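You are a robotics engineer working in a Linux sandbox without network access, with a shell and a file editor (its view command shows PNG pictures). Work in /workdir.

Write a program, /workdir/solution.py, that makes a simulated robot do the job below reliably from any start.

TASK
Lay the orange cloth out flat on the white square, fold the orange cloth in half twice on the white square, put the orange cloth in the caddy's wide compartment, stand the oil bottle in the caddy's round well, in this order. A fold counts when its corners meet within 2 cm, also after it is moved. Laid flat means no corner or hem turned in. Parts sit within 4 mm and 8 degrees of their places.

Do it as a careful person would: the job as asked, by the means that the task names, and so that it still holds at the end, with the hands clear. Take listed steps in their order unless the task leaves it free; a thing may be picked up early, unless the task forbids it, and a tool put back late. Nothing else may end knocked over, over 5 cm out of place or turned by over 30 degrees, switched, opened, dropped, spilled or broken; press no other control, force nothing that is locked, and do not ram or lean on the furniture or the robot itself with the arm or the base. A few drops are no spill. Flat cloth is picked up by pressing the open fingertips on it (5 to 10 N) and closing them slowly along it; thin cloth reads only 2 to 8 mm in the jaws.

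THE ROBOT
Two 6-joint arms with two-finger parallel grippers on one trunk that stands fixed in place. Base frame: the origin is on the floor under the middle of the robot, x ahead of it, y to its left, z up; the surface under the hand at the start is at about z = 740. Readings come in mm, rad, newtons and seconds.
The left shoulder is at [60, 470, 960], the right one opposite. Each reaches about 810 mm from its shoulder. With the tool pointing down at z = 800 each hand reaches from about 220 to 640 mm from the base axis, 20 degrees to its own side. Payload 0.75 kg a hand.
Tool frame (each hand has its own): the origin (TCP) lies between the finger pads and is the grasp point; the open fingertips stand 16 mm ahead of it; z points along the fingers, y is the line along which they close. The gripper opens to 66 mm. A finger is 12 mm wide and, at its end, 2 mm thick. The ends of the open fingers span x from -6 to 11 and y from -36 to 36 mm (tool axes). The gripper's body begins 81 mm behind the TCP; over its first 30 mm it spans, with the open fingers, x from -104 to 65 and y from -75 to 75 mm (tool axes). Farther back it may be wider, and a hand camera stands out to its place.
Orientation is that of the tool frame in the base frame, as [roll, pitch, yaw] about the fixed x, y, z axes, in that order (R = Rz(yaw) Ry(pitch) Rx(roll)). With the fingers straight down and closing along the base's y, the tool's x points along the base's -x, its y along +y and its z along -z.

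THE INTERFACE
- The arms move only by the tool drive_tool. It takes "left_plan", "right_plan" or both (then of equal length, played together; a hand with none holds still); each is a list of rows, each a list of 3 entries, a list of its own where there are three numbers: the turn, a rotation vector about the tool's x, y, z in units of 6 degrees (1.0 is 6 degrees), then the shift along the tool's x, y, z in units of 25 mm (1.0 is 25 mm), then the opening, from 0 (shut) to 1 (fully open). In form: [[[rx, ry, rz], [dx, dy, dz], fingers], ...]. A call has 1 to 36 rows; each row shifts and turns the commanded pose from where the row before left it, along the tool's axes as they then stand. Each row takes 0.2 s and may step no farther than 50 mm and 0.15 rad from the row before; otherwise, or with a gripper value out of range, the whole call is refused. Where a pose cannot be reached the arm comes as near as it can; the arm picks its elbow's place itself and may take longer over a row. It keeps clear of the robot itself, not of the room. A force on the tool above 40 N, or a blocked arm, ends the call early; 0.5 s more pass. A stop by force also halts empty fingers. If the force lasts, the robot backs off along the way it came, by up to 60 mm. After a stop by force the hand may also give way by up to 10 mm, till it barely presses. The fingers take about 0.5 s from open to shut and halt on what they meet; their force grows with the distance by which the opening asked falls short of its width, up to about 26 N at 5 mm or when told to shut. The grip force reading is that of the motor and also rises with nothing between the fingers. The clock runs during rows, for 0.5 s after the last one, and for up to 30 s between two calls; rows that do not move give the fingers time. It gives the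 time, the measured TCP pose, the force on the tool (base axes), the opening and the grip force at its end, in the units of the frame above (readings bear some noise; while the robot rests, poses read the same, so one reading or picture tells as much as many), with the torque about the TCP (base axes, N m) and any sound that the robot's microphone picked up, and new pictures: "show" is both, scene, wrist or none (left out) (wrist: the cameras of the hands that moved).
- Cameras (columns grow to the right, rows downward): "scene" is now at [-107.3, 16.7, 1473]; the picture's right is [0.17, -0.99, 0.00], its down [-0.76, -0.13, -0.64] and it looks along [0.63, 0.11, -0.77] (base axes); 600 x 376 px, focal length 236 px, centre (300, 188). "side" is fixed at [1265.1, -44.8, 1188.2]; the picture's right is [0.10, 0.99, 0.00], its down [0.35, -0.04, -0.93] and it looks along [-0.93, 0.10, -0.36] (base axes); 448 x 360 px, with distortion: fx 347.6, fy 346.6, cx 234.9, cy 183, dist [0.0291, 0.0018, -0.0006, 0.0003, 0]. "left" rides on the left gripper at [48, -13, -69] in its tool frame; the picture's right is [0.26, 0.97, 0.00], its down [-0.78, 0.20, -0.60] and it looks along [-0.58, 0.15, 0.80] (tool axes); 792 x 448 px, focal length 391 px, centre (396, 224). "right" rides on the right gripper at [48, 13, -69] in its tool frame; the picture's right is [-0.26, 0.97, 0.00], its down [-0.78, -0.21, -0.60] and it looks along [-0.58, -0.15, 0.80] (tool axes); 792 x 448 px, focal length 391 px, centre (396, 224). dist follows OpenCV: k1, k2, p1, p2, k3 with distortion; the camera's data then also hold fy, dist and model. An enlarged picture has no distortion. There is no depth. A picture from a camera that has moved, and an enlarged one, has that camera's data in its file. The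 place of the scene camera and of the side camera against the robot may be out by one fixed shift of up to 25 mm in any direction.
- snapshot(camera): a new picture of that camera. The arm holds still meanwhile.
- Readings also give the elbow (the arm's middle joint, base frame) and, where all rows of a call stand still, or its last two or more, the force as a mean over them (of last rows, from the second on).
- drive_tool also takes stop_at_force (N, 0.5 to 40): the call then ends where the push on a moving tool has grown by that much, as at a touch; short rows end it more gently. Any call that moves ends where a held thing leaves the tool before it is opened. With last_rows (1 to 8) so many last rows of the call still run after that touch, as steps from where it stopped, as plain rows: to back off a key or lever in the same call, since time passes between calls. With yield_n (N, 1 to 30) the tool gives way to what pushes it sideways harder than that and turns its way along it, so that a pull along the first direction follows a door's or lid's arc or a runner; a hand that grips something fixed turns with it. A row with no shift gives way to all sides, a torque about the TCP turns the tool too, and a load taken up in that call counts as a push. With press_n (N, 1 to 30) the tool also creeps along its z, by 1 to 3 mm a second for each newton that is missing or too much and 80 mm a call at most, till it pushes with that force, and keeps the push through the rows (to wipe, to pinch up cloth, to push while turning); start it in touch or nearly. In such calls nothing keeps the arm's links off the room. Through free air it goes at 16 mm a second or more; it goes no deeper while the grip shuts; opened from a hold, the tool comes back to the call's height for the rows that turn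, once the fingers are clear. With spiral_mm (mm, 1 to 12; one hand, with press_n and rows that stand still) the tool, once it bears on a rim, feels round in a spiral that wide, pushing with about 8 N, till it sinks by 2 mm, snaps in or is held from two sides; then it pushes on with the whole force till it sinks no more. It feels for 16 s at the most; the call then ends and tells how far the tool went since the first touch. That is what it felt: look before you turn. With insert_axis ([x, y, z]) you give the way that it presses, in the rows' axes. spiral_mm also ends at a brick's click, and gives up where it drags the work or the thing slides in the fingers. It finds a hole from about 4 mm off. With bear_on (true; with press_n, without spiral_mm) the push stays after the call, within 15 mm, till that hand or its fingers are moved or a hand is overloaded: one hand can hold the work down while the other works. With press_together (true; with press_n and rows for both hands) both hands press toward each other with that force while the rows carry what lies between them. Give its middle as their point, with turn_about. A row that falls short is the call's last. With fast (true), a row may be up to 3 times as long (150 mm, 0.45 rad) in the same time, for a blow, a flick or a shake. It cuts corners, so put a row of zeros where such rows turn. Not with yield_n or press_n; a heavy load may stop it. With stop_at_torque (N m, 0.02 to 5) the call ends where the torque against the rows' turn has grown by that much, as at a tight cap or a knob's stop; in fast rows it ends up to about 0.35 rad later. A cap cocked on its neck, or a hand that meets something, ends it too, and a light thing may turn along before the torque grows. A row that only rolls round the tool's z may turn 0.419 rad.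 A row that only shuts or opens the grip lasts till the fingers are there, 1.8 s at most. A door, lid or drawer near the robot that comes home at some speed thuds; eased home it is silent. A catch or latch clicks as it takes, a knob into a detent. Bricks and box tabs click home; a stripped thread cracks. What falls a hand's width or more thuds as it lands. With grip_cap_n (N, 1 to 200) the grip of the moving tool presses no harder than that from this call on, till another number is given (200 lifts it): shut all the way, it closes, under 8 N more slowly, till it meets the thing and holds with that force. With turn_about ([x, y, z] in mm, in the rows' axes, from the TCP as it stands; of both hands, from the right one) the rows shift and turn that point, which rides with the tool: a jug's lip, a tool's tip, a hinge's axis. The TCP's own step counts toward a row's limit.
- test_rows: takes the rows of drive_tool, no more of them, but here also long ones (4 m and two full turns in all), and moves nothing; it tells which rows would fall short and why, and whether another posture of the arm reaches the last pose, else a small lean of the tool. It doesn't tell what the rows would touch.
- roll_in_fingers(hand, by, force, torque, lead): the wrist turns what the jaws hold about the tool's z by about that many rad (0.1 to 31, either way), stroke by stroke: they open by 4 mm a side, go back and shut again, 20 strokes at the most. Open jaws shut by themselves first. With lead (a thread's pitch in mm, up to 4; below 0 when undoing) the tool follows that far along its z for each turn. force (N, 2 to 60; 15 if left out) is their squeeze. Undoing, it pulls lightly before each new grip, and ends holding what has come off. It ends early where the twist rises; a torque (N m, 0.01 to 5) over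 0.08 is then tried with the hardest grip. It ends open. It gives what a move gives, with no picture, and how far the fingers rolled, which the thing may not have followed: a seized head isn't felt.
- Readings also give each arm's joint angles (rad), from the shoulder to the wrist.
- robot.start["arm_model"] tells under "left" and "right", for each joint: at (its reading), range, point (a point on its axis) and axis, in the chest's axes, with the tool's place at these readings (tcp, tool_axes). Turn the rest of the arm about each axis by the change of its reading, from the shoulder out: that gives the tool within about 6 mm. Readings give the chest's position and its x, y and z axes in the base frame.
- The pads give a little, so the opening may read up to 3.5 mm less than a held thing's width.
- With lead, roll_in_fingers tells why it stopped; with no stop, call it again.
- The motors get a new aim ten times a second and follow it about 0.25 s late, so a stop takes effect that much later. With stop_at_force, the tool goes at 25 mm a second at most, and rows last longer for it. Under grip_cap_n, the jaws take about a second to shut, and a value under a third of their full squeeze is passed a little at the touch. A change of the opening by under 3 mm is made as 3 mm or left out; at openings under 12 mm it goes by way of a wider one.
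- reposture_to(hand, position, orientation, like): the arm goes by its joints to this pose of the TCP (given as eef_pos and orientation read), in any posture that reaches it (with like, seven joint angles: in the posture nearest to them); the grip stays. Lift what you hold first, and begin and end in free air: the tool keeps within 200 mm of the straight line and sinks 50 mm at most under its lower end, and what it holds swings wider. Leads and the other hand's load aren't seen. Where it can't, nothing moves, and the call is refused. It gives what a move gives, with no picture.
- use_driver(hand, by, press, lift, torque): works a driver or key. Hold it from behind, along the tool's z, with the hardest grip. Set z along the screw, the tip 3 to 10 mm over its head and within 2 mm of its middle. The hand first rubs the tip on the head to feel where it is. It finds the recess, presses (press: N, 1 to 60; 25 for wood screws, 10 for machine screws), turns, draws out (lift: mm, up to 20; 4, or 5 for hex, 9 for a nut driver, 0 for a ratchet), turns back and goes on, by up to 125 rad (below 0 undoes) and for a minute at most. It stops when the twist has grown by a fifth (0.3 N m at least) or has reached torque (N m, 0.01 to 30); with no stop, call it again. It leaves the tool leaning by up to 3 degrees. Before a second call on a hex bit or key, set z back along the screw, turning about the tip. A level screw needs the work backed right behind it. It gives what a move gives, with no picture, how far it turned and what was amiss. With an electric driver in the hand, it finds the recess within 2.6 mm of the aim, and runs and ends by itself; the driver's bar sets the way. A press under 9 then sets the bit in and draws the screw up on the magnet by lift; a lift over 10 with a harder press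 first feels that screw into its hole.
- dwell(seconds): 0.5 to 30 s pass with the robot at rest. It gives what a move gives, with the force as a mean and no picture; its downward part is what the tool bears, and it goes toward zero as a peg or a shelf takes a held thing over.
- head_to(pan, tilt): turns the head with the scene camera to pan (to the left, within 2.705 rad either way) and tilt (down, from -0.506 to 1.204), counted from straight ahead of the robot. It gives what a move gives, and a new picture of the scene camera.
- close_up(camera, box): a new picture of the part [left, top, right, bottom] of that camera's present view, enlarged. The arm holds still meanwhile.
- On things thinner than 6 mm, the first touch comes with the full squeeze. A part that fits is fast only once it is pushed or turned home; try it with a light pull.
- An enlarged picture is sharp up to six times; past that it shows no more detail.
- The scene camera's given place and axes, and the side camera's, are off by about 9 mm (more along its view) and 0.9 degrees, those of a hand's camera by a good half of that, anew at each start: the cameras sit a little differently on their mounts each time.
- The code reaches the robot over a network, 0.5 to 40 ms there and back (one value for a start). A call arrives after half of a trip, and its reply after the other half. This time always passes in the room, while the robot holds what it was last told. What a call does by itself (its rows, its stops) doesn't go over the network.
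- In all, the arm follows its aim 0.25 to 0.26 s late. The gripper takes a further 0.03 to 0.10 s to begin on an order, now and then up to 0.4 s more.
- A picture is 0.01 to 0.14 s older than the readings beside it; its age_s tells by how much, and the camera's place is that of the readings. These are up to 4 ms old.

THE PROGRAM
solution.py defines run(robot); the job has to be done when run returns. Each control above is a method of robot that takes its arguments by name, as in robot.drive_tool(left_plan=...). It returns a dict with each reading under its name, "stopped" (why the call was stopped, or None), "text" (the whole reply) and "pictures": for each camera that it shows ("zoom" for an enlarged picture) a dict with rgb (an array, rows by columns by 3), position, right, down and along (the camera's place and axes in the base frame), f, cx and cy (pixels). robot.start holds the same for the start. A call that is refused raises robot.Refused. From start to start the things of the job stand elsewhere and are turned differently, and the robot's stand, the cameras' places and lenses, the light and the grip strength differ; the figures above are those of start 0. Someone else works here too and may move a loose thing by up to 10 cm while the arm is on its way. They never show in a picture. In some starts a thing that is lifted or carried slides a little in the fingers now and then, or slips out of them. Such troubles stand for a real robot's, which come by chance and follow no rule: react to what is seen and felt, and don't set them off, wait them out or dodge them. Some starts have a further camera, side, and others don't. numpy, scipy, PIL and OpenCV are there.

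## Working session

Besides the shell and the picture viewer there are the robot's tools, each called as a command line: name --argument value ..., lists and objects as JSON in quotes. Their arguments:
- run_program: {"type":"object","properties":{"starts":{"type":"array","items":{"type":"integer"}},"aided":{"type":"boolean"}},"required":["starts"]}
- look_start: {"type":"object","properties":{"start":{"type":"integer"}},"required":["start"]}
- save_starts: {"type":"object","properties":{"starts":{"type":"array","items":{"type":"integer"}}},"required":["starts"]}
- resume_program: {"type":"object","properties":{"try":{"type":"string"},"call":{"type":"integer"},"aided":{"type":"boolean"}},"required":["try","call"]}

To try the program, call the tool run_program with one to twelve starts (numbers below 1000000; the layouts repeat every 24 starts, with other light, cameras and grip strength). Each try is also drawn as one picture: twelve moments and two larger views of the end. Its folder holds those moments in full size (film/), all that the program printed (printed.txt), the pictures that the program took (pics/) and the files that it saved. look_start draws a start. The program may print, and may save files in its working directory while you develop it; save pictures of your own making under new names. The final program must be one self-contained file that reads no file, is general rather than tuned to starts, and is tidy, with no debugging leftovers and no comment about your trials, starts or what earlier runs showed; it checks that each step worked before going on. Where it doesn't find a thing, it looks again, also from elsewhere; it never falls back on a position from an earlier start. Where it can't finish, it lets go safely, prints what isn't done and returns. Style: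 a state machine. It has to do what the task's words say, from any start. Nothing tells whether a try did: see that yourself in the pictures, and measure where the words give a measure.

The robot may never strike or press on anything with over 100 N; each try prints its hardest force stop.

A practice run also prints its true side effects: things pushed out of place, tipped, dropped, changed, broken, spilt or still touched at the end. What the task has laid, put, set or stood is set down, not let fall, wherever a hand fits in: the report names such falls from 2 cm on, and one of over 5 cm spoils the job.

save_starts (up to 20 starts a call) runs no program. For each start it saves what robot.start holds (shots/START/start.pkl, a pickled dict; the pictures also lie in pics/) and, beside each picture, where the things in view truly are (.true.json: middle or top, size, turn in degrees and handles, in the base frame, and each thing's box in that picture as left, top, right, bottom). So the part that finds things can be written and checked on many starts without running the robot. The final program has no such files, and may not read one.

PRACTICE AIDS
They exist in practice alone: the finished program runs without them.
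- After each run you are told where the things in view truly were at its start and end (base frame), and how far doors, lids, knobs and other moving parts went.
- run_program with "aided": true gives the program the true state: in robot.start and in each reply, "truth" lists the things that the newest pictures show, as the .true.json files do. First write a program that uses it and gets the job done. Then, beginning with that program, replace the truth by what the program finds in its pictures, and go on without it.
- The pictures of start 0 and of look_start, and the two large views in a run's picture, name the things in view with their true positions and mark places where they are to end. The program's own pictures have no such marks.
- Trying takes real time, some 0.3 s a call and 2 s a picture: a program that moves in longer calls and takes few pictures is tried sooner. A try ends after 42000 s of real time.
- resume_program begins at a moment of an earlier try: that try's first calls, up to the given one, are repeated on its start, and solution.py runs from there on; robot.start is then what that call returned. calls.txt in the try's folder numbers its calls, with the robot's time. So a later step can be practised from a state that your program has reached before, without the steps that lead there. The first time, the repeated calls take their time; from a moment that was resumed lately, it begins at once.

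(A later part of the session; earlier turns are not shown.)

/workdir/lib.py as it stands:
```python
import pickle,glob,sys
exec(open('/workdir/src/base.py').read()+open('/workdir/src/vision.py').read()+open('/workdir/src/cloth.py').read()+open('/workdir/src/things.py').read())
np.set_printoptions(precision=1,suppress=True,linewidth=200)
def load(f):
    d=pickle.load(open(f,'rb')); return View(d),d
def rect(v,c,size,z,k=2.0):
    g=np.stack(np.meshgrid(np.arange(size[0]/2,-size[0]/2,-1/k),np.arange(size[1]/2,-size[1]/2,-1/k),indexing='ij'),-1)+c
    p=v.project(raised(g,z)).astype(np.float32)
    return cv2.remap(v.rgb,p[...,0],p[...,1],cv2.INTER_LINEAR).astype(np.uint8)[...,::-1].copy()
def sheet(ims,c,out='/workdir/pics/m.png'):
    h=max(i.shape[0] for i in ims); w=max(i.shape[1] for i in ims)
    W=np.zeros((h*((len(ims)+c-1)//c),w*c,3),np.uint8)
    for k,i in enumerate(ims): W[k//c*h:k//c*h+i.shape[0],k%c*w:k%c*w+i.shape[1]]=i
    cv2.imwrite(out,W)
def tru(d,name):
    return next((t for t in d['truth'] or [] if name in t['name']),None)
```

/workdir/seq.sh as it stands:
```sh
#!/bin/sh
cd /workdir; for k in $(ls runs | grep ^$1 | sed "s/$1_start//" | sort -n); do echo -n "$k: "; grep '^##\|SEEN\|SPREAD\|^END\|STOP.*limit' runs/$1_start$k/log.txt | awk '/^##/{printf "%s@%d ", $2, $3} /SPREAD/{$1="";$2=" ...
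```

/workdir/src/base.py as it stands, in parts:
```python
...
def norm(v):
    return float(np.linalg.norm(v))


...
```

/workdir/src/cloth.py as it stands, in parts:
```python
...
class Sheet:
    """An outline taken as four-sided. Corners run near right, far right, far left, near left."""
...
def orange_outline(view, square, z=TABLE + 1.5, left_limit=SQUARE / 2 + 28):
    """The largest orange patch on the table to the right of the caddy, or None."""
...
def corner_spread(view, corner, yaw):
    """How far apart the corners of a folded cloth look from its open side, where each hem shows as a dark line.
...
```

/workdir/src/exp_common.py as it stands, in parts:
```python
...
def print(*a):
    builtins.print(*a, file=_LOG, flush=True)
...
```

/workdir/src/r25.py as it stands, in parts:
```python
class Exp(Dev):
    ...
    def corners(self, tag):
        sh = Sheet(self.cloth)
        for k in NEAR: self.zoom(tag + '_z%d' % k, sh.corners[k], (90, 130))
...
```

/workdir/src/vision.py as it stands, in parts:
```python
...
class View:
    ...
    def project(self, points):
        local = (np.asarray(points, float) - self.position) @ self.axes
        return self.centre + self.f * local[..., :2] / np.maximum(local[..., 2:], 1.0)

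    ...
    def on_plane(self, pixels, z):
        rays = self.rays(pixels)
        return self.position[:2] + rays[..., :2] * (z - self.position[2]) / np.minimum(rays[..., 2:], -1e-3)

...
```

```bash
cd /workdir; cat src/r28.py; cat src/e4.py; cat build.sh; ./seq.sh 065 | grep '^[0-9][0-9]:'
```

```text
def rel(J, tag):
    if not J.t or not hasattr(J, 'ids'): return
    C = TC(J); print('REL', tag, {n: (C[k] - C[J.ids['Br']]).round().astype(int).tolist() for n, k in J.ids.items() if n != 'Br'}, 'max', int(max(norm(C[i] - C[j]) for i in range(4) for j in range(i))))
class Exp(Dev):
    def fold_once(self):
        C = TC(self); r = np.argsort(C[:, 1])[:2]; l = np.argsort(C[:, 1])[2:]; r = r[np.argsort(C[r, 0])]; l = l[np.argsort(C[l, 0])]
        self.ids = dict(Br=r[0], Tr=r[1], Tl=l[1], Bl=l[0]); return super().fold_once()
    def spread(self):
        super().spread(); rel(self, self.tag)
    def fold_twice(self):
        self.tag = 'check_half'; return super().fold_twice()
    def check_quarter(self):
        s = super().check_quarter()
        if self.cloth is not None:
            sh = Sheet(self.cloth); self.zoom('quarter_z', sh.middle, (200, 230))
        return s
def run(robot):
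    J = begin(robot, Exp); A = J.arms; state = J.survey if getattr(robot, "flat", False) else J.take_tip
    while state and (A.last['time_s'] < 400 or J.done[0]):
        state = step(J, state)
    print('END', state, A.last['time_s'], J.done)

import inspect
def chain(n=2):
    names = [f.function for f in inspect.stack(0)[2:9] if f.function not in ('move', 'play', 'rest', 'step', 'run', '<dictcomp>', 'wrapped_put')]
    return '<'.join(names[:n])
class Dev(Job):
    n = 0; tag = ''; t = None; dS = np.zeros(2)
    def __init__(self, robot):
        super().__init__(robot); A = self.arms; H = self.handler; play = A.play; put = H.put_down
        def logged(tracks, **k):
            ok = play(tracks, **k); who = chain()
            if not who.startswith(('park', 'shots', 'step_aside', 'let_go')) or not ok:
                print(f"  {who:24s}{'' if ok else ' CUT'} t={A.last['time_s']:.1f}" + ''.join(f" | {h[0]} {A.pose(h)[0]} lag{A.miss(h)} F{np.round(A.last[h + '_contact_force']).astype(int)} w{A.width(h)}" for h in tracks))
            return ok
        def wrapped_put(*a, **k):
            self.hang(); return put(*a, **k)
        pinch = H.pinch
        def logged_pinch(ps, **k):
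            C = TC(self) if self.t else None
            print('  PINCH', [(p.hand[0], p.middle.round().tolist(), 'yaw %.2f tilt %.2f askew %.2f op %d' % (p.yaw, p.tilt, p.askew, p.opening), C is not None and int(np.linalg.norm(C[:, :2] - (p.middle - p.line * (p.opening / 2 - 2)), axis=1).min())) for p in ps])
            return pinch(ps, **k)
        A.play, H.put_down, H.pinch = logged, wrapped_put, logged_pinch
    def hang(self):
        A = self.arms; hs = [h for h in HANDS if h in self.handler.held]
        if not hs: return
        P = np.mean([A.pose(h)[0] for h in hs], 0); z = P[2]
        v = self.eyes.scene(np.vstack([raised(rectangle(P, (240, 380)), TABLE), raised(rectangle(P, (60, 380)), z + 30)]))
        self.t = truth(self.robot.seen); self.keep('hang', v, None, self.t)
        if self.t: print('   hand->corners', {h: np.linalg.norm(TC(self) - A.pose(h)[0], axis=1).round().astype(int).tolist() for h in hs})
    def see_cloth(self):
        o = super().see_cloth(); self.t = truth(self.robot.seen)
        self.keep(self.tag, self.view, o, self.t)
        if o is not None and (o.area > .7 * 9e4 or self.tag.startswith('check')):
            s = Sheet(o); print('   sheet sides', s.sides, 'fill %.3f' % s.fill, 'gaps', s.gaps, 'cuts', s.cuts, 'wav', np.array(s.waviness), 'yaw %.2f' % s.yaw, 'mid', s.middle - self.square)
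        if self.t and self.tag.startswith('check'): self.spread()
        return o
    def spread(self):
        C = TC(self); print('   SPREAD', self.tag, sorted(int(norm(C[i] - C[j])) for i in range(4) for j in range(i)))
    def see_caddy(self):
        v = super().see_caddy(); self.keep('caddy_' + self.tag, v, None, truth(self.robot.seen))
        if self.well is not None: print('   well', self.well - self.square, 'yaw %.2f' % self.caddy_yaw, 'covered', len(covered_floor(v, self.well, self.caddy_yaw)))
        return v
    def watch_grip(self):
        ok = super().watch_grip(); v = self.eyes.wrist('left'); g = self.grip; foot = g.foot(*self.arms.pose('left')); b = truth(self.arms.last, 'oil bottle')
        print('   GRIP foot', foot, ok, 'changed', g.offset - g.first[0], 'swing %.2f' % (g.tilt - g.first[1]), 'well_error', g.well_error, b and {k: b[k] for k in b if k in ('top', 'middle', 'centre')}); self.keep('grip', v, None, None); return ok
    def check_stowed(self):
        s = super().check_stowed(); self.look_caddy(); return s
    def look_caddy(self):
        M = self.well - WELL_TO_COMPARTMENT * heading(self.caddy_yaw)
        v = self.eyes.scene(raised(rectangle(M, (280, 300)), 760)); self.t = truth(self.robot.seen); self.keep('stowed', v, None, self.t); self.spread()
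    def keep(self, tag, v, o, t):
        self.n += 1
        print('LOOK', self.n, tag, 'area %.2f' % (o.area / 9e4) if o else None, t and np.array(t['own_corners']).astype(int).tolist(), t and (t['lies_open'], t['top_z']), 'real %d' % (time.time() - T0))
        pickle.dump(dict(rgb=v.rgb.astype(np.uint8), position=v.position, right=v.axes[:, 0], down=v.axes[:, 1], along=v.axes[:, 2], f=v.f, cx=v.centre[0] + .5, cy=v.centre[1] + .5, square=self.square, truth=t, hands={h: (*self.arms.pose(h), self.arms.width(h)) for h in HANDS}, dS=self.dS, well=self.well, caddy_yaw=self.caddy_yaw), open(f'v{self.n:02d}_{tag}.pkl', 'wb'))
        im = np.ascontiguousarray(v.rgb.astype(np.uint8)[..., ::-1])
        if o:
            cv2.polylines(im, [v.project(raised(o.points, 741.5)).round().astype(np.int32)], True, (255, 0, 0), 1)
            for p in o.tips:
                u = v.project(raised(p.place, 741.5)).astype(int); cv2.putText(im, '%d/%.1f' % (np.degrees(p.angle), p.cornerness), tuple(u), 0, .4, (0, 90, 0), 1)
        if t:
            for k, c in enumerate(t['own_corners']):
                cv2.circle(im, tuple(v.project(np.array(c) + np.r_[self.dS, 0]).astype(int)), 3, (0, 0, 255), -1)
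        cv2.imwrite(f'a{self.n:02d}_{tag}.jpg', im)
    def zoom(self, tag, P, r):
        v = self.eyes.scene(raised(rectangle(P, r), TABLE)); self.keep(tag, v, None, self.t)
    def wrist_view(self, tag, hand):
        self.arms.rest([hand], show='wrist'); self.keep(tag, self.eyes.wrist(hand), None, self.t)

class Spy:
    def __init__(self, robot):
        self.r = robot; self.start = robot.start; self.Refused = robot.Refused; self.seen = robot.start; self.calls = 0
    def __getattr__(self, name):
        def call(**k):
            r = getattr(self.r, name)(**k); self.calls += 1
            if name == 'close_up' or r.get('pictures'): self.seen = r
            if r.get('stopped') or 'out of reach' in r['text']: print('  STOP', name, r.get('stopped'), [l for l in r['text'].split('\n') if 'out of reach' in l])
            for l in r['text'].split('\n'):
                if 'sound' in l or 'hear' in l or 'microphone' in l: print('  SOUND', l)
            return r
        return call

def begin(robot, cls=Dev):
    J = cls(Spy(robot)); A = J.arms; state = J.find_square
    while state == J.find_square: state = step(J, state)
    S = J.square; t = truth(robot.start, 'white square')
    J.dS = S - np.array(t['top'][:2]) if t else np.zeros(2); print('dS', J.dS)
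    print('STATE', dict(square=S.tolist(), dS=J.dS.tolist(), offsets={h: A.offsets[h].round(5).tolist() for h in HANDS}, mount={h: J.eyes.mount[h].round(5).tolist() for h in HANDS}, pos=J.eyes.whole.position.tolist(), axes=J.eyes.whole.axes.tolist()))
    J.var = int(round(robot.start['left_eef_pos'][0] * 10))
    return J

def TC(J): return np.array(J.t['own_corners']) + np.r_[J.dS, 0]
def step(J, state):
    J.tag = state.__name__; print('##', J.tag, J.arms.last['time_s'], 'call', J.robot.calls); return state()

def restore(robot, st, cls=Dev):
    J = cls(Spy(robot)); A = J.arms
    J.square, J.dS = np.array(st['square']), np.array(st['dS'])
    for h in HANDS:
        A.offsets[h] = np.array(st['offsets'][h]); J.eyes.mount[h] = np.array(st['mount'][h]); A.aims[h] = A.pose(h)
    J.eyes.whole = View(robot.snapshot(camera='scene')['pictures']['scene']).placed(np.array(st['pos']), np.array(st['axes']))
    J.var = 0
    return J
#!/bin/sh
cd /workdir; cat src/base.py src/vision.py src/cloth.py src/things.py src/handling.py src/grip.py src/job_look.py src/job_flat.py src/job_fold.py src/job_bottle.py src/exp_common.py src/e4.py "$@" > solution.py; python3 -m py_compile solution.py
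60: tip@18 t apex@64 TOW hem@89 TOW tip@113 t drop_anchor@132 tip@134 t apex@169 TOW smooth@196 smooth@215 hem@226 AWAY smooth@249 smooth@258 hem@267 AWAY smooth@289 tug@307 fold_once@317 fold_twice@336 [13,16,278,287,291,300] pat_corner@348 quarter@363 [11,13,16,18,25,32] check@363 SEEN34 shake_out@371 t apex@405 TOW smooth@428 hem@440 AWAY smooth@467 END
61: tip@18 t drop_anchor@37 tip@39 t drop_anchor@57 tip@59 t apex@108 TOW hem@132 AWAY smooth@155 smooth@174 hem@183 AWAY smooth@205 fold_once@214 fold_twice@232 [3,25,301,304,317,320] pat_corner@244 quarter@259 [3,11,12,13,16,18] check@259 SEEN15 spine@268 stow_cloth@278 stowed@287 [2,11,12,14,16,18] [2,11,12,14,16,18] out@295 tip@309 t drop_anchor@332 tip@334 t apex@369 TOW hem@392 AWAY smooth@416 fold_once@435 fold_twice@453 [8,18,307,310,314,317] pat_corner@465 quarter@480 [3,11,12,12,13,19] check@480 SEEN24 spine@489 stow_cloth@499 stowed@508 [3,10,11,13,15,18] [3,10,11,13,15,18] END
62: tip@19 t apex@55 TOW hem@78 AWAY smooth@100 fold_once@109 fold_twice@127 [2,10,289,291,291,293] pat_corner@139 quarter@154 [5,9,10,10,15,19] check@154 SEEN32 shake_out@163 t apex@197 TOW hem@223 AWAY smooth@244 fold_once@263 fold_twice@281 [8,17,306,309,309,312] pat_corner@293 quarter@307 [3,3,5,5,6,7] check@307 SEEN8 spine@316 stow_cloth@326 stowed@335 [2,4,4,4,8,8] [2,4,4,4,8,8] END
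63: tip@19 t drop_anchor@39 tip@41 t apex@79 TOW smooth@107 smooth@120 hem@132 AWAY smooth@152 tug@160 fold_once@169 fold_twice@187 [3,3,295,295,297,297] pat_corner@199 quarter@214 [2,6,7,9,10,11] check@214 SEEN15 spine@222 quarter@234 [3,6,7,9,9,10] spine@238 stow_cloth@248 stowed@257 [2,4,6,6,7,8] [2,4,6,6,7,8] out@264 tip@279 t apex@315 TOW smooth@340 smooth@352 hem@365 AWAY smooth@386 smooth@404 hem@424 AWAY smooth@447 tug@455 fold_once@465 fold_twice@484 [3,12,293,293,294,294] pat_corner@496 quarter@511 [3,5,7,9,12,13] check@511 SEEN12 spine@520 stow_cloth@530 stowed@539 [3,5,7,8,9,10] [3,5,7,8,9,10] END
64: tip@19 t apex@62 TOW hem@86 TOW smooth@108 tug@126 hem@136 AWAY smooth@158 fold_once@167 fold_twice@185 [3,5,291,294,294,297] pat_corner@197 quarter@212 [3,7,14,16,16,18] check@212 SEEN18 spine@221 stow_cloth@230 stowed@240 [2,7,11,12,13,13] [2,7,11,12,13,13] out@248 tip@265 tip@281 t drop_anchor@300 tip@302 t apex@337 TOW hem@366 AWAY smooth@386 tug@395 fold_once@404 fold_twice@422 [11,13,289,294,297,302] pat_corner@434 quarter@449 [3,11,12,13,20,21] check@449 SEEN29 shake_out@458 END
65: tip@20 tip@35 t drop_anchor@54 tip@56 t apex@94 TOW hem@119 TOW smooth@140 fold_once@158 fold_twice@176 [13,14,303,303,310,310] pat_corner@188 quarter@203 [7,9,12,19,19,20] check@203 SEEN13 spine@212 stow_cloth@222 stowed@231 [6,7,12,15,16,18] [6,7,12,15,16,18] out@239 tip@255 search_cloth@258 tip@275 t drop_anchor@295 tip@297 t apex@333 TOW hem@356 AWAY smooth@376 fold_once@384 fold_twice@403 [12,18,283,289,297,303] pat_corner@414 quarter@429 [6,7,10,12,14,17] check@429 SEEN25 spine@438 stow_cloth@448 stowed@457 [5,6,7,7,12,12] [5,6,7,7,12,12] END
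66: tip@18 t drop_anchor@38 tip@41 t apex@77 TOW smooth@101 smooth@110 smooth@120 hem@129 TOW smooth@157 tug@175 tug@186 hem@194 AWAY smooth@215 smooth@233 hem@243 AWAY smooth@267 smooth@285 hem@297 AWAY smooth@320 smooth@337 hem@355 AWAY smooth@376 smooth@395 hem@407 TOW smooth@428 tug@446 fold_once@457 fold_twice@474 [4,22,281,285,296,300] pat_corner@487 quarter@502 [10,10,11,21,23,26] check@502 SEEN26 spine@511 stow_cloth@521 stowed@530 [5,12,15,23,24,28] [5,12,15,23,24,28] END
67: tip@19 t apex@55 TOW hem@78 AWAY smooth@98 fold_once@107 fold_twice@125 [2,9,312,312,316,316] pat_corner@137 quarter@151 [1,2,3,9,11,11] check@151 SEEN19 spine@160 stow_cloth@170 stowed@179 [2,2,2,7,8,9] [2,2,2,7,8,9] out@187 tip@201 t apex@238 TOW smooth@262 hem@275 AWAY smooth@296 fold_once@304 fold_twice@322 [3,5,308,310,312,314] pat_corner@334 quarter@349 [3,3,5,5,5,6] check@349 SEEN9 spine@357 quarter@369 [3,4,5,6,6,6] spine@372 stow_cloth@382 stowed@391 [2,2,3,5,5,7] [2,2,3,5,5,7] END
68: tip@19 tip@34 t drop_anchor@54 tip@56 t apex@96 TOW smooth@122 hem@134 AWAY smooth@162 fold_once@171 fold_twice@189 [3,10,309,311,315,317] pat_corner@201 quarter@216 [7,8,12,19,20,27] check@216 SEEN30 shake_out@225 t drop_anchor@248 tip@250 t drop_anchor@269 tip@272 t apex@307 TOW hem@331 AWAY smooth@359 fold_once@368 fold_twice@386 [13,17,302,307,309,314] pat_corner@397 quarter@412 [3,4,5,8,9,12] check@412 SEEN18 spine@422 stow_cloth@432 stowed@441 [6,11,12,13,14,19] [6,11,12,13,14,19] END
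69: tip@18 tip@32 t drop_anchor@51 tip@53 t drop_anchor@71 tip@73 t drop_anchor@98 tip@100 t apex@134 TOW tip@165 t apex@205 TOW hem@229 AWAY smooth@253 tug@271 hem@282 AWAY smooth@301 tug@319 smooth@329 fold_once@337 fold_twice@356 [16,28,280,284,294,298] pat_corner@367 quarter@382 [4,9,9,13,14,22] check@382 SEEN5 spine@391 stow_cloth@401 stowed@410 [4,10,10,15,17,24] [4,10,10,15,17,24] END
70: tip@19 t apex@55 TOW hem@79 TOW smooth@106 tug@115 fold_once@124 fold_twice@142 [4,14,286,288,292,294] pat_corner@154 quarter@169 [2,6,7,9,10,12] check@169 SEEN16 spine@178 stow_cloth@188 stowed@197 [3,3,5,9,10,11] [3,3,5,9,10,11] out@206 tip@220 t drop_anchor@244 tip@246 t drop_anchor@265 tip@267 t apex@306 TOW hem@332 AWAY smooth@355 hem@374 AWAY smooth@394 fold_once@403 fold_twice@421 [4,21,291,291,295,295] pat_corner@433 quarter@448 [3,5,6,7,8,10] check@448 SEEN10 spine@457 stow_cloth@467 stowed@475 [3,4,5,8,9,10] [3,4,5,8,9,10] END
71: tip@18 tip@36 t apex@71 TOW hem@95 AWAY smooth@117 tug@126 fold_once@135 fold_twice@153 [3,4,313,316,316,319] pat_corner@165 quarter@180 [2,5,6,6,7,7] check@180 SEEN15 spine@189 stow_cloth@199 stowed@207 [2,3,4,4,5,5] [2,3,4,4,5,5] out@216 tip@237 t apex@275 TOW smooth@299 smooth@317 hem@334 TOW smooth@355 smooth@373 smooth@393 hem@406 AWAY smooth@427 smooth@444 hem@454 AWAY END
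```

```bash
cd /workdir; cat > an95.py <<'EOF'
# an95.py PATTERN RUNS: rectified views with true corners (Br blue, others by z)
from lib import *
ims=[]
for r in sys.argv[2:]:
  for f in sorted(glob.glob(f'runs/{r}_start*/v*_{sys.argv[1]}.pkl')):
    v,d=load(f); C=np.array(d['truth']['own_corners'])+np.r_[d['dS'],0]
    z=752 if 'caddy' in f else 746
    c=C[:,:2].mean(0)+[-10,12]
    im=rect(v,c,(70,75),z,3.4).astype(float)
    a=np.ascontiguousarray(np.clip(im*220/np.percentile(im,97),0,255).astype(np.uint8))
    for p in C:
        g=v.on_plane(v.project(p),z); u=(int((c[1]+37.5-g[1])*3.4),int((c[0]+35-g[0])*3.4)); cv2.circle(a,u,2,(255,0,0),-1); cv2.putText(a,'%d'%(p[2]-z+6),(u[0]+3,u[1]),0,.35,(255,0,0),1)
    s=max(norm(a-b) for a in C for b in C)
    G=v.on_plane(v.project(C),z); s2=max(norm(a-b) for a in G for b in G)
    cv2.putText(a,f[14:16]+'/'+f.split('/v')[1][:2]+' %d proj %d'%(s,s2),(2,14),0,.5,(255,0,0),1)
    ims.append((s,a))
ims.sort(key=lambda r:-r[0])
sheet([i[1] for i in ims],6); print(len(ims))
EOF
python3 an95.py corner_w1 065; cp pics/m.png pics/m1.png; python3 an95.py caddy_w1 065
```

```text
20
16
```

View /workdir/pics/m1.png

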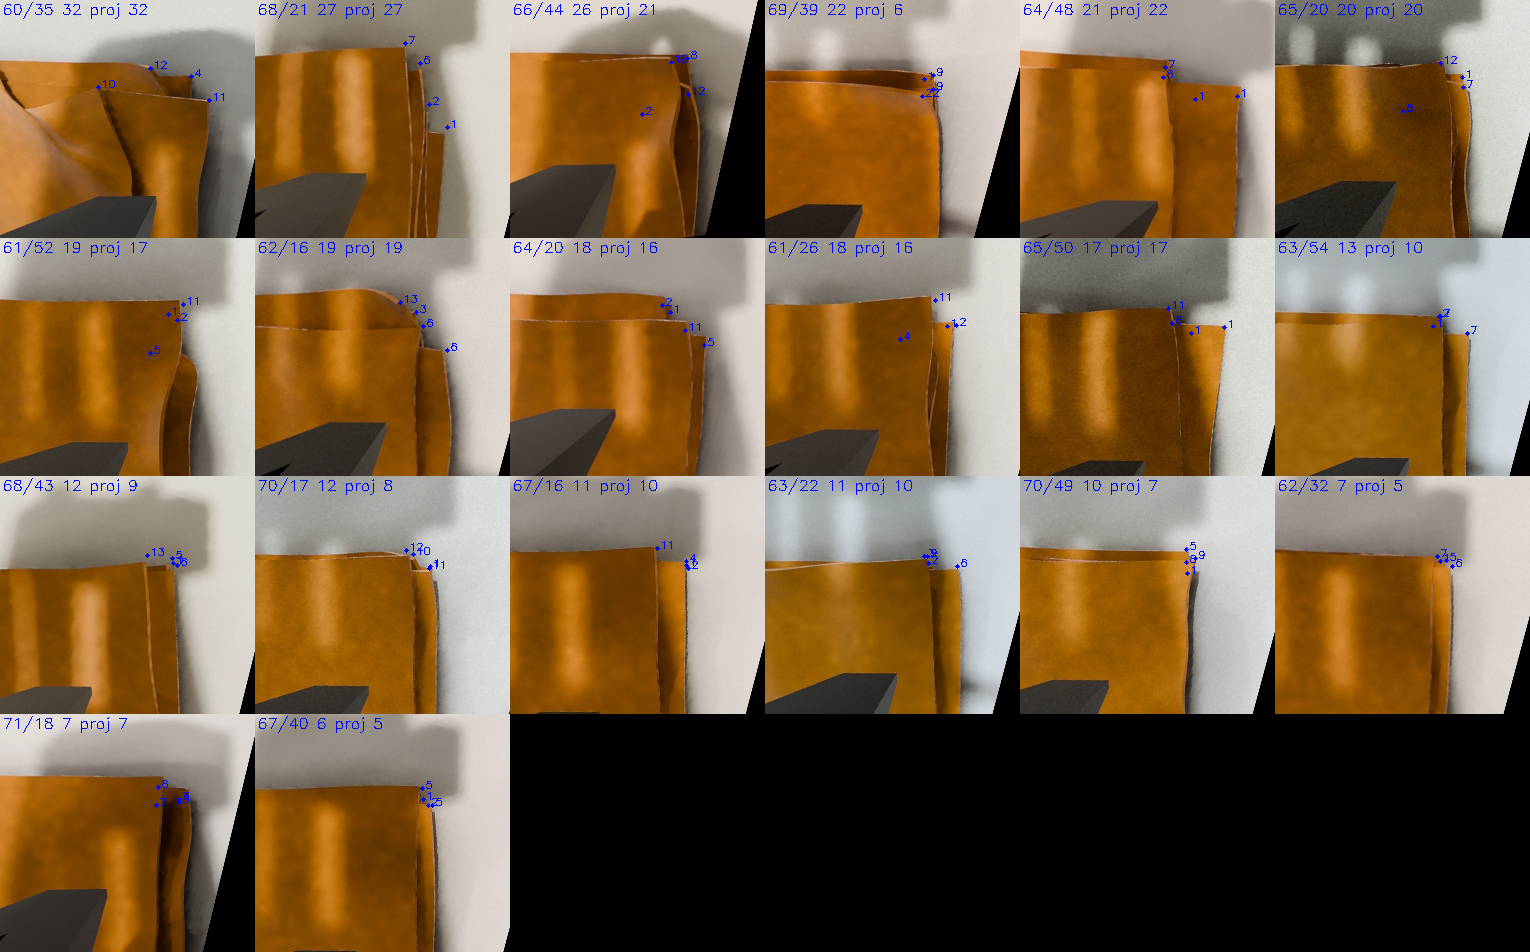

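View /workdir/pics/m.png

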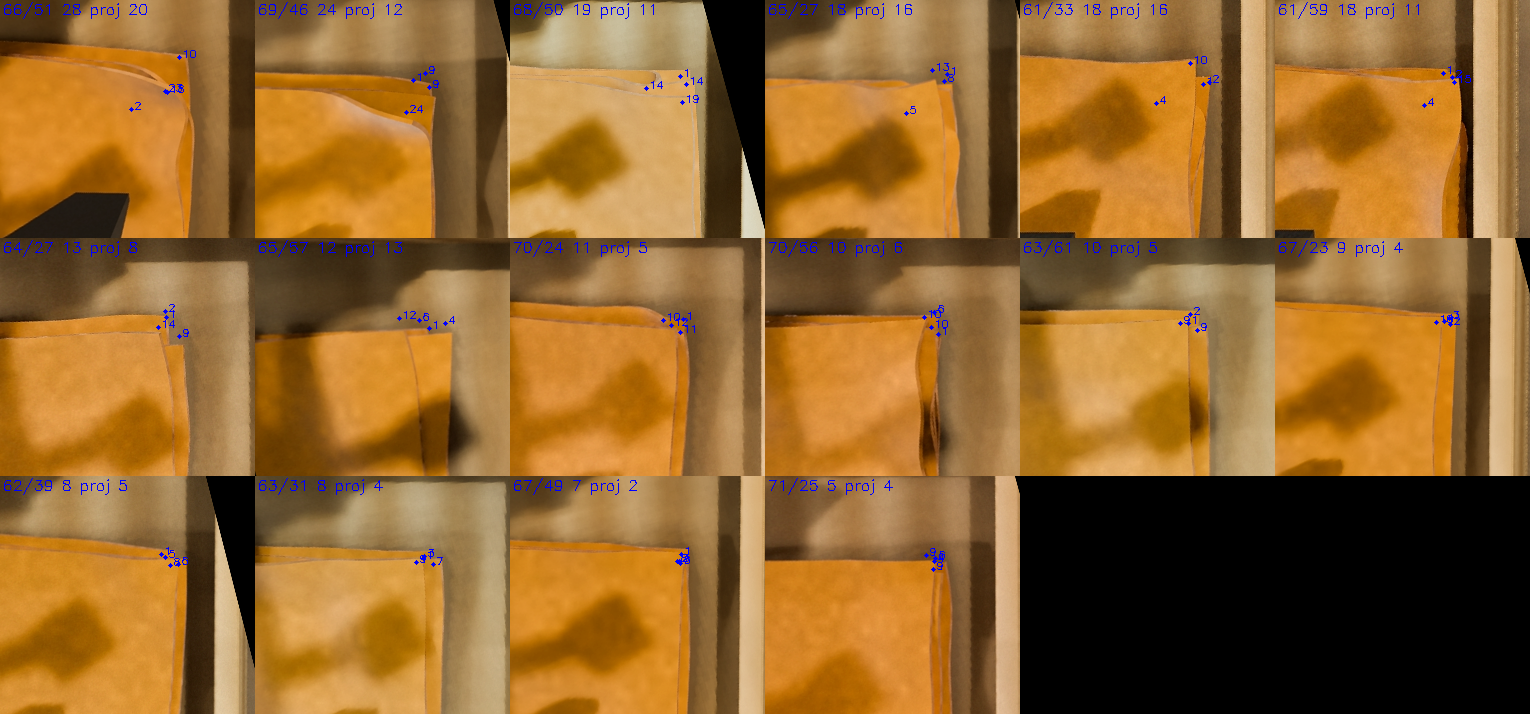

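```bash
cd /workdir; python3 an95.py corner_w0 065; cp pics/m.png pics/m1.png; python3 an95.py check_quarter 065; python3 - <<'EOF'
import glob
for r in ('061','062','063','064','065'):
    print(r, len(glob.glob(f'/workdir/runs/{r}_start*/v*corner_w0.pkl')), len(glob.glob(f'/workdir/runs/{r}_start*/v*corner_w1.pkl')), len(glob.glob(f'/workdir/runs/{r}_start*/v*caddy_w*.pkl')))
EOF
```

```text
20
22
061 24 24 0
062 19 0 10
063 22 0 11
064 29 0 11
065 20 20 32
```

View /workdir/pics/m1.png

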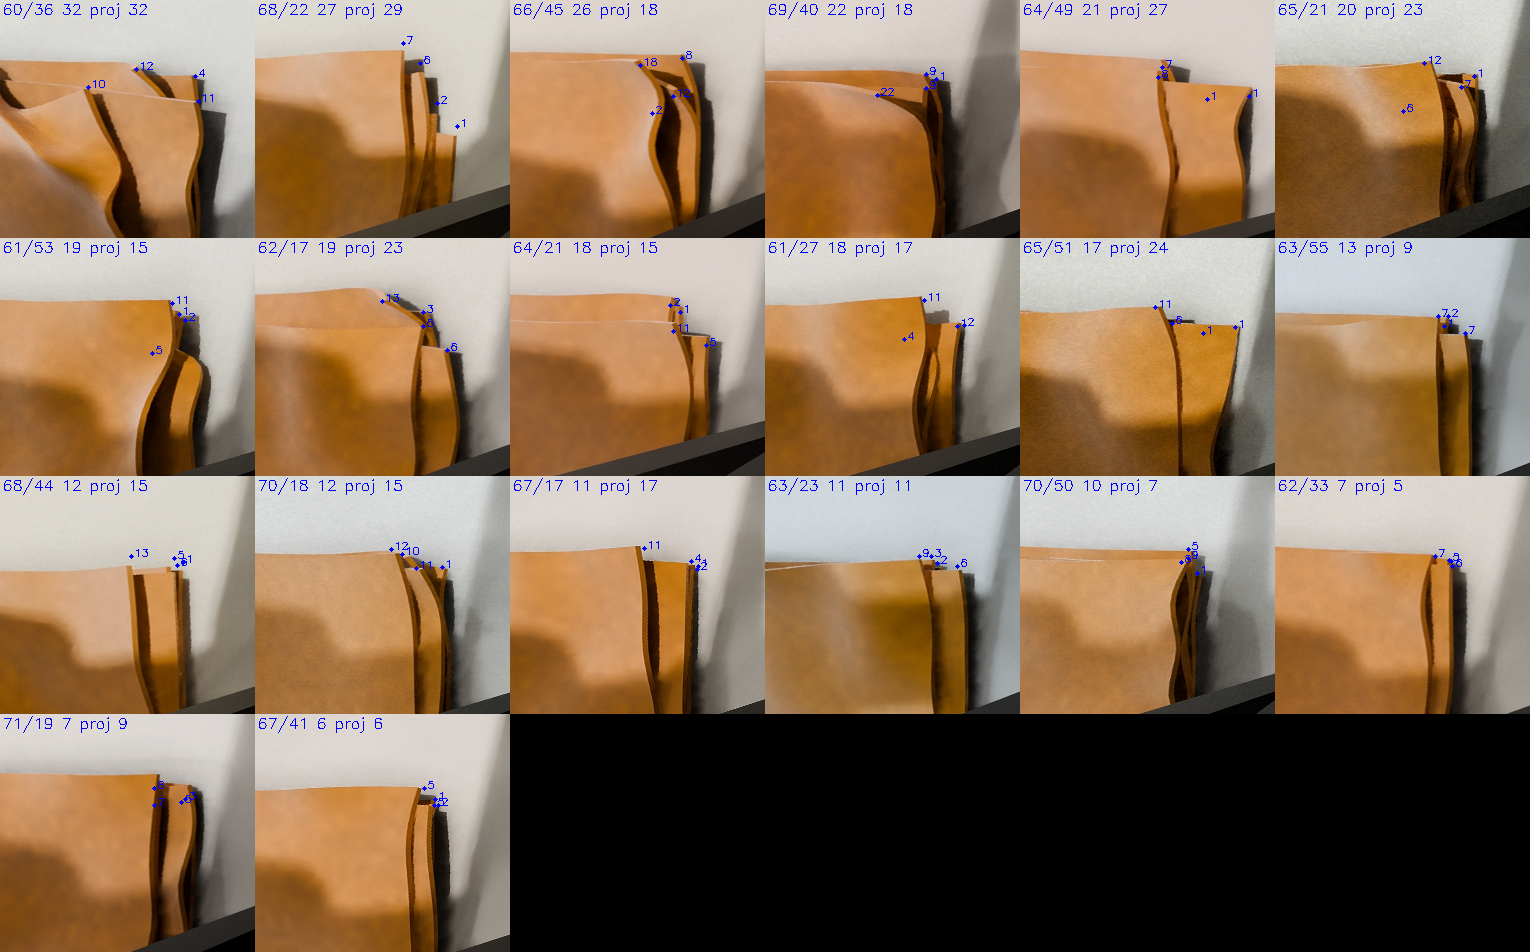

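View /workdir/pics/m.png

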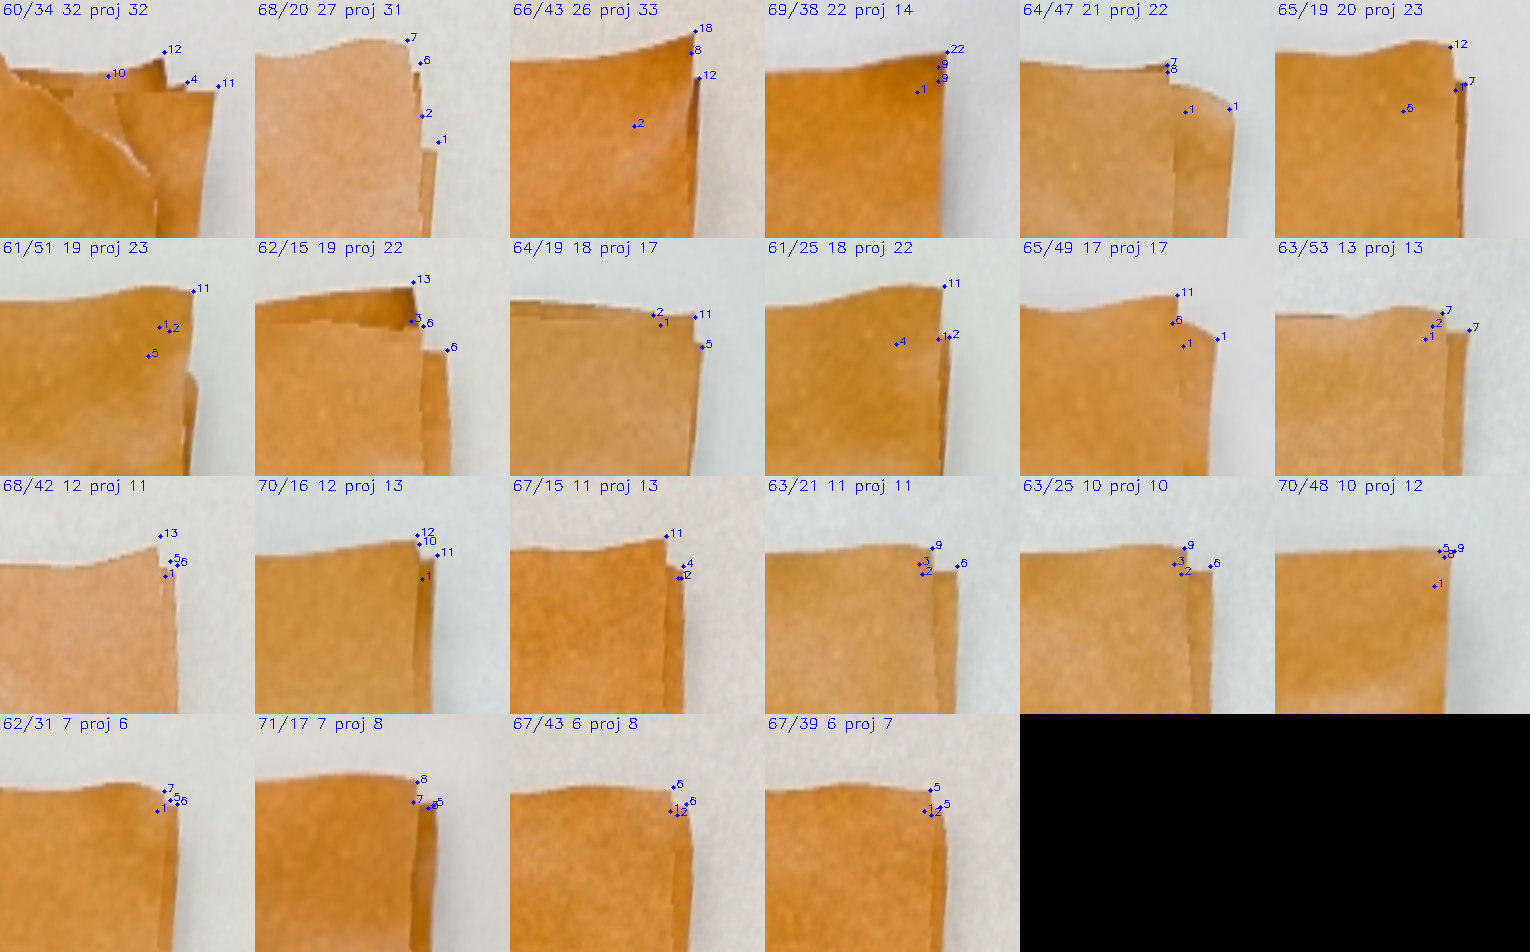

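```bash
cd /workdir; cat > an96.py <<'EOF'
# collects all w0 views with truth, the scene quarter and the later caddy spread -> stacks.pkl
from lib import *
rows=[]
sp=lambda C:max(norm(a-b) for a in C for b in C)
for r in sys.argv[1:]:
  for D in sorted(glob.glob(f'runs/{r}_start*/')):
    fs=sorted(glob.glob(D+'v*.pkl'),key=lambda f:int(f[len(D)+1:].split('_')[0]))
    for i,f in enumerate(fs):
        if not f.endswith('corner_w0.pkl'): continue
        v,d=load(f); C=np.array(d['truth']['own_corners'])+np.r_[d['dS'],0]
        q=[g for g in fs[:i] if g.endswith('check_quarter.pkl')][-1]; qv=load(q)[0]; sh=Sheet(orange_outline(qv,d['square']))
        later=None
        for g in fs[i+1:]:
            if g.endswith('_stowed.pkl') and not 'check' in g: later=sp(np.array(load(g)[1]['truth']['own_corners'])); break
            if g.endswith(('survey.pkl','shake_out.pkl','take_tip.pkl','corner_w0.pkl')): break
        e=corner_spread(v,sh.corners[1],sh.yaw)
        rows.append(dict(name=D[5:8]+'/'+D[14:-1]+'/'+f[len(D)+1:].split('_')[0],f=f,q=q,C=C,corner=sh.corners[1],yaw=sh.yaw,true=sp(C),later=later,seen=e))
pickle.dump(rows,open('stacks.pkl','wb'))
rows.sort(key=lambda r:r['seen'] or 0)
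print(' '.join('%d:%d%s'%(r['seen'] or 0,r['true'],'/%d'%r['later'] if r['later'] else '') for r in rows))
EOF
python3 an96.py 061 062 063 064 065
```

```text
2:25/7 5:13 5:13/9 5:22/24 6:14 7:7 8:19/18 8:13 8:30/10 8:7/8 8:17 9:11/13 9:6/7 9:7/8 10:10/10 10:10 10:11 11:22/6 11:10/9 11:11/7 12:16 12:13/10 12:18/27 13:9/10 13:20/18 13:12 13:14 13:14 13:14 13:11/7 13:14 14:8/9 14:14/13 14:10 14:14 14:25 14:10/8 14:13 15:14/16 15:11/8 15:14/10 15:7/5 15:13 15:14 15:18/18 15:20 15:20 16:20 16:20/15 16:9/9 16:61 16:12/11 17:13/14 18:12 18:18/13 18:12/19 19:19/15 19:13/15 19:11 19:19 19:17/14 19:19 19:11/9 20:14 20:14 20:18/82 20:16 20:13/12 21:18/26 21:62 21:17 21:61 21:61/16 21:16/13 21:27/20 23:23 23:23 23:22/21 23:14 24:19/18 24:14/15 24:14 24:13/22 24:14 24:24 25:17/12 25:15/12 26:15 26:19 26:18 26:26/28 27:36 27:17 29:21 29:18 29:27 30:25 30:27 31:21 31:25 32:19 33:20 33:30 33:52 34:61/49 34:32 35:32 36:27 38:28/31 38:33 40:41 46:39 54:45 55:27/22
```

```bash
cd /workdir; cat > an97.py <<'EOF'
from lib import *
rows=pickle.load(open('stacks.pkl','rb'))
ims=[]
for r in sorted(rows,key=lambda r:r['seen'] or 0):
    if not eval(sys.argv[1]): continue
    pair=[]
    for f in (r['f'],r['q']):
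        v,d=load(f); C=r['C']; z=744; c=r['corner']+[-14,18]
        im=rect(v,c,(80,85),z,2.4).astype(float)
        a=np.ascontiguousarray(np.clip(im*220/np.percentile(im,97),0,255).astype(np.uint8))
        for p in C:
            g=v.on_plane(v.project(p),z); u=(int((c[1]+42.5-g[1])*2.4),int((c[0]+40-g[0])*2.4)); cv2.circle(a,u,2,(255,0,0),-1); cv2.putText(a,'%d'%(p[2]-740),(u[0]+3,u[1]),0,.35,(255,0,0),1)
        pair.append(a)
    a=np.hstack(pair); cv2.putText(a,r['name']+' true %d seen %d later %d'%(r['true'],r['seen'] or 0,r['later'] or 0),(2,14),0,.5,(255,0,0),1); ims.append(a)
sheet(ims,4); print(len(ims))
EOF
python3 an97.py "r['true']>20.5 and (r['seen'] or 0)<27"
```

```text
15
```

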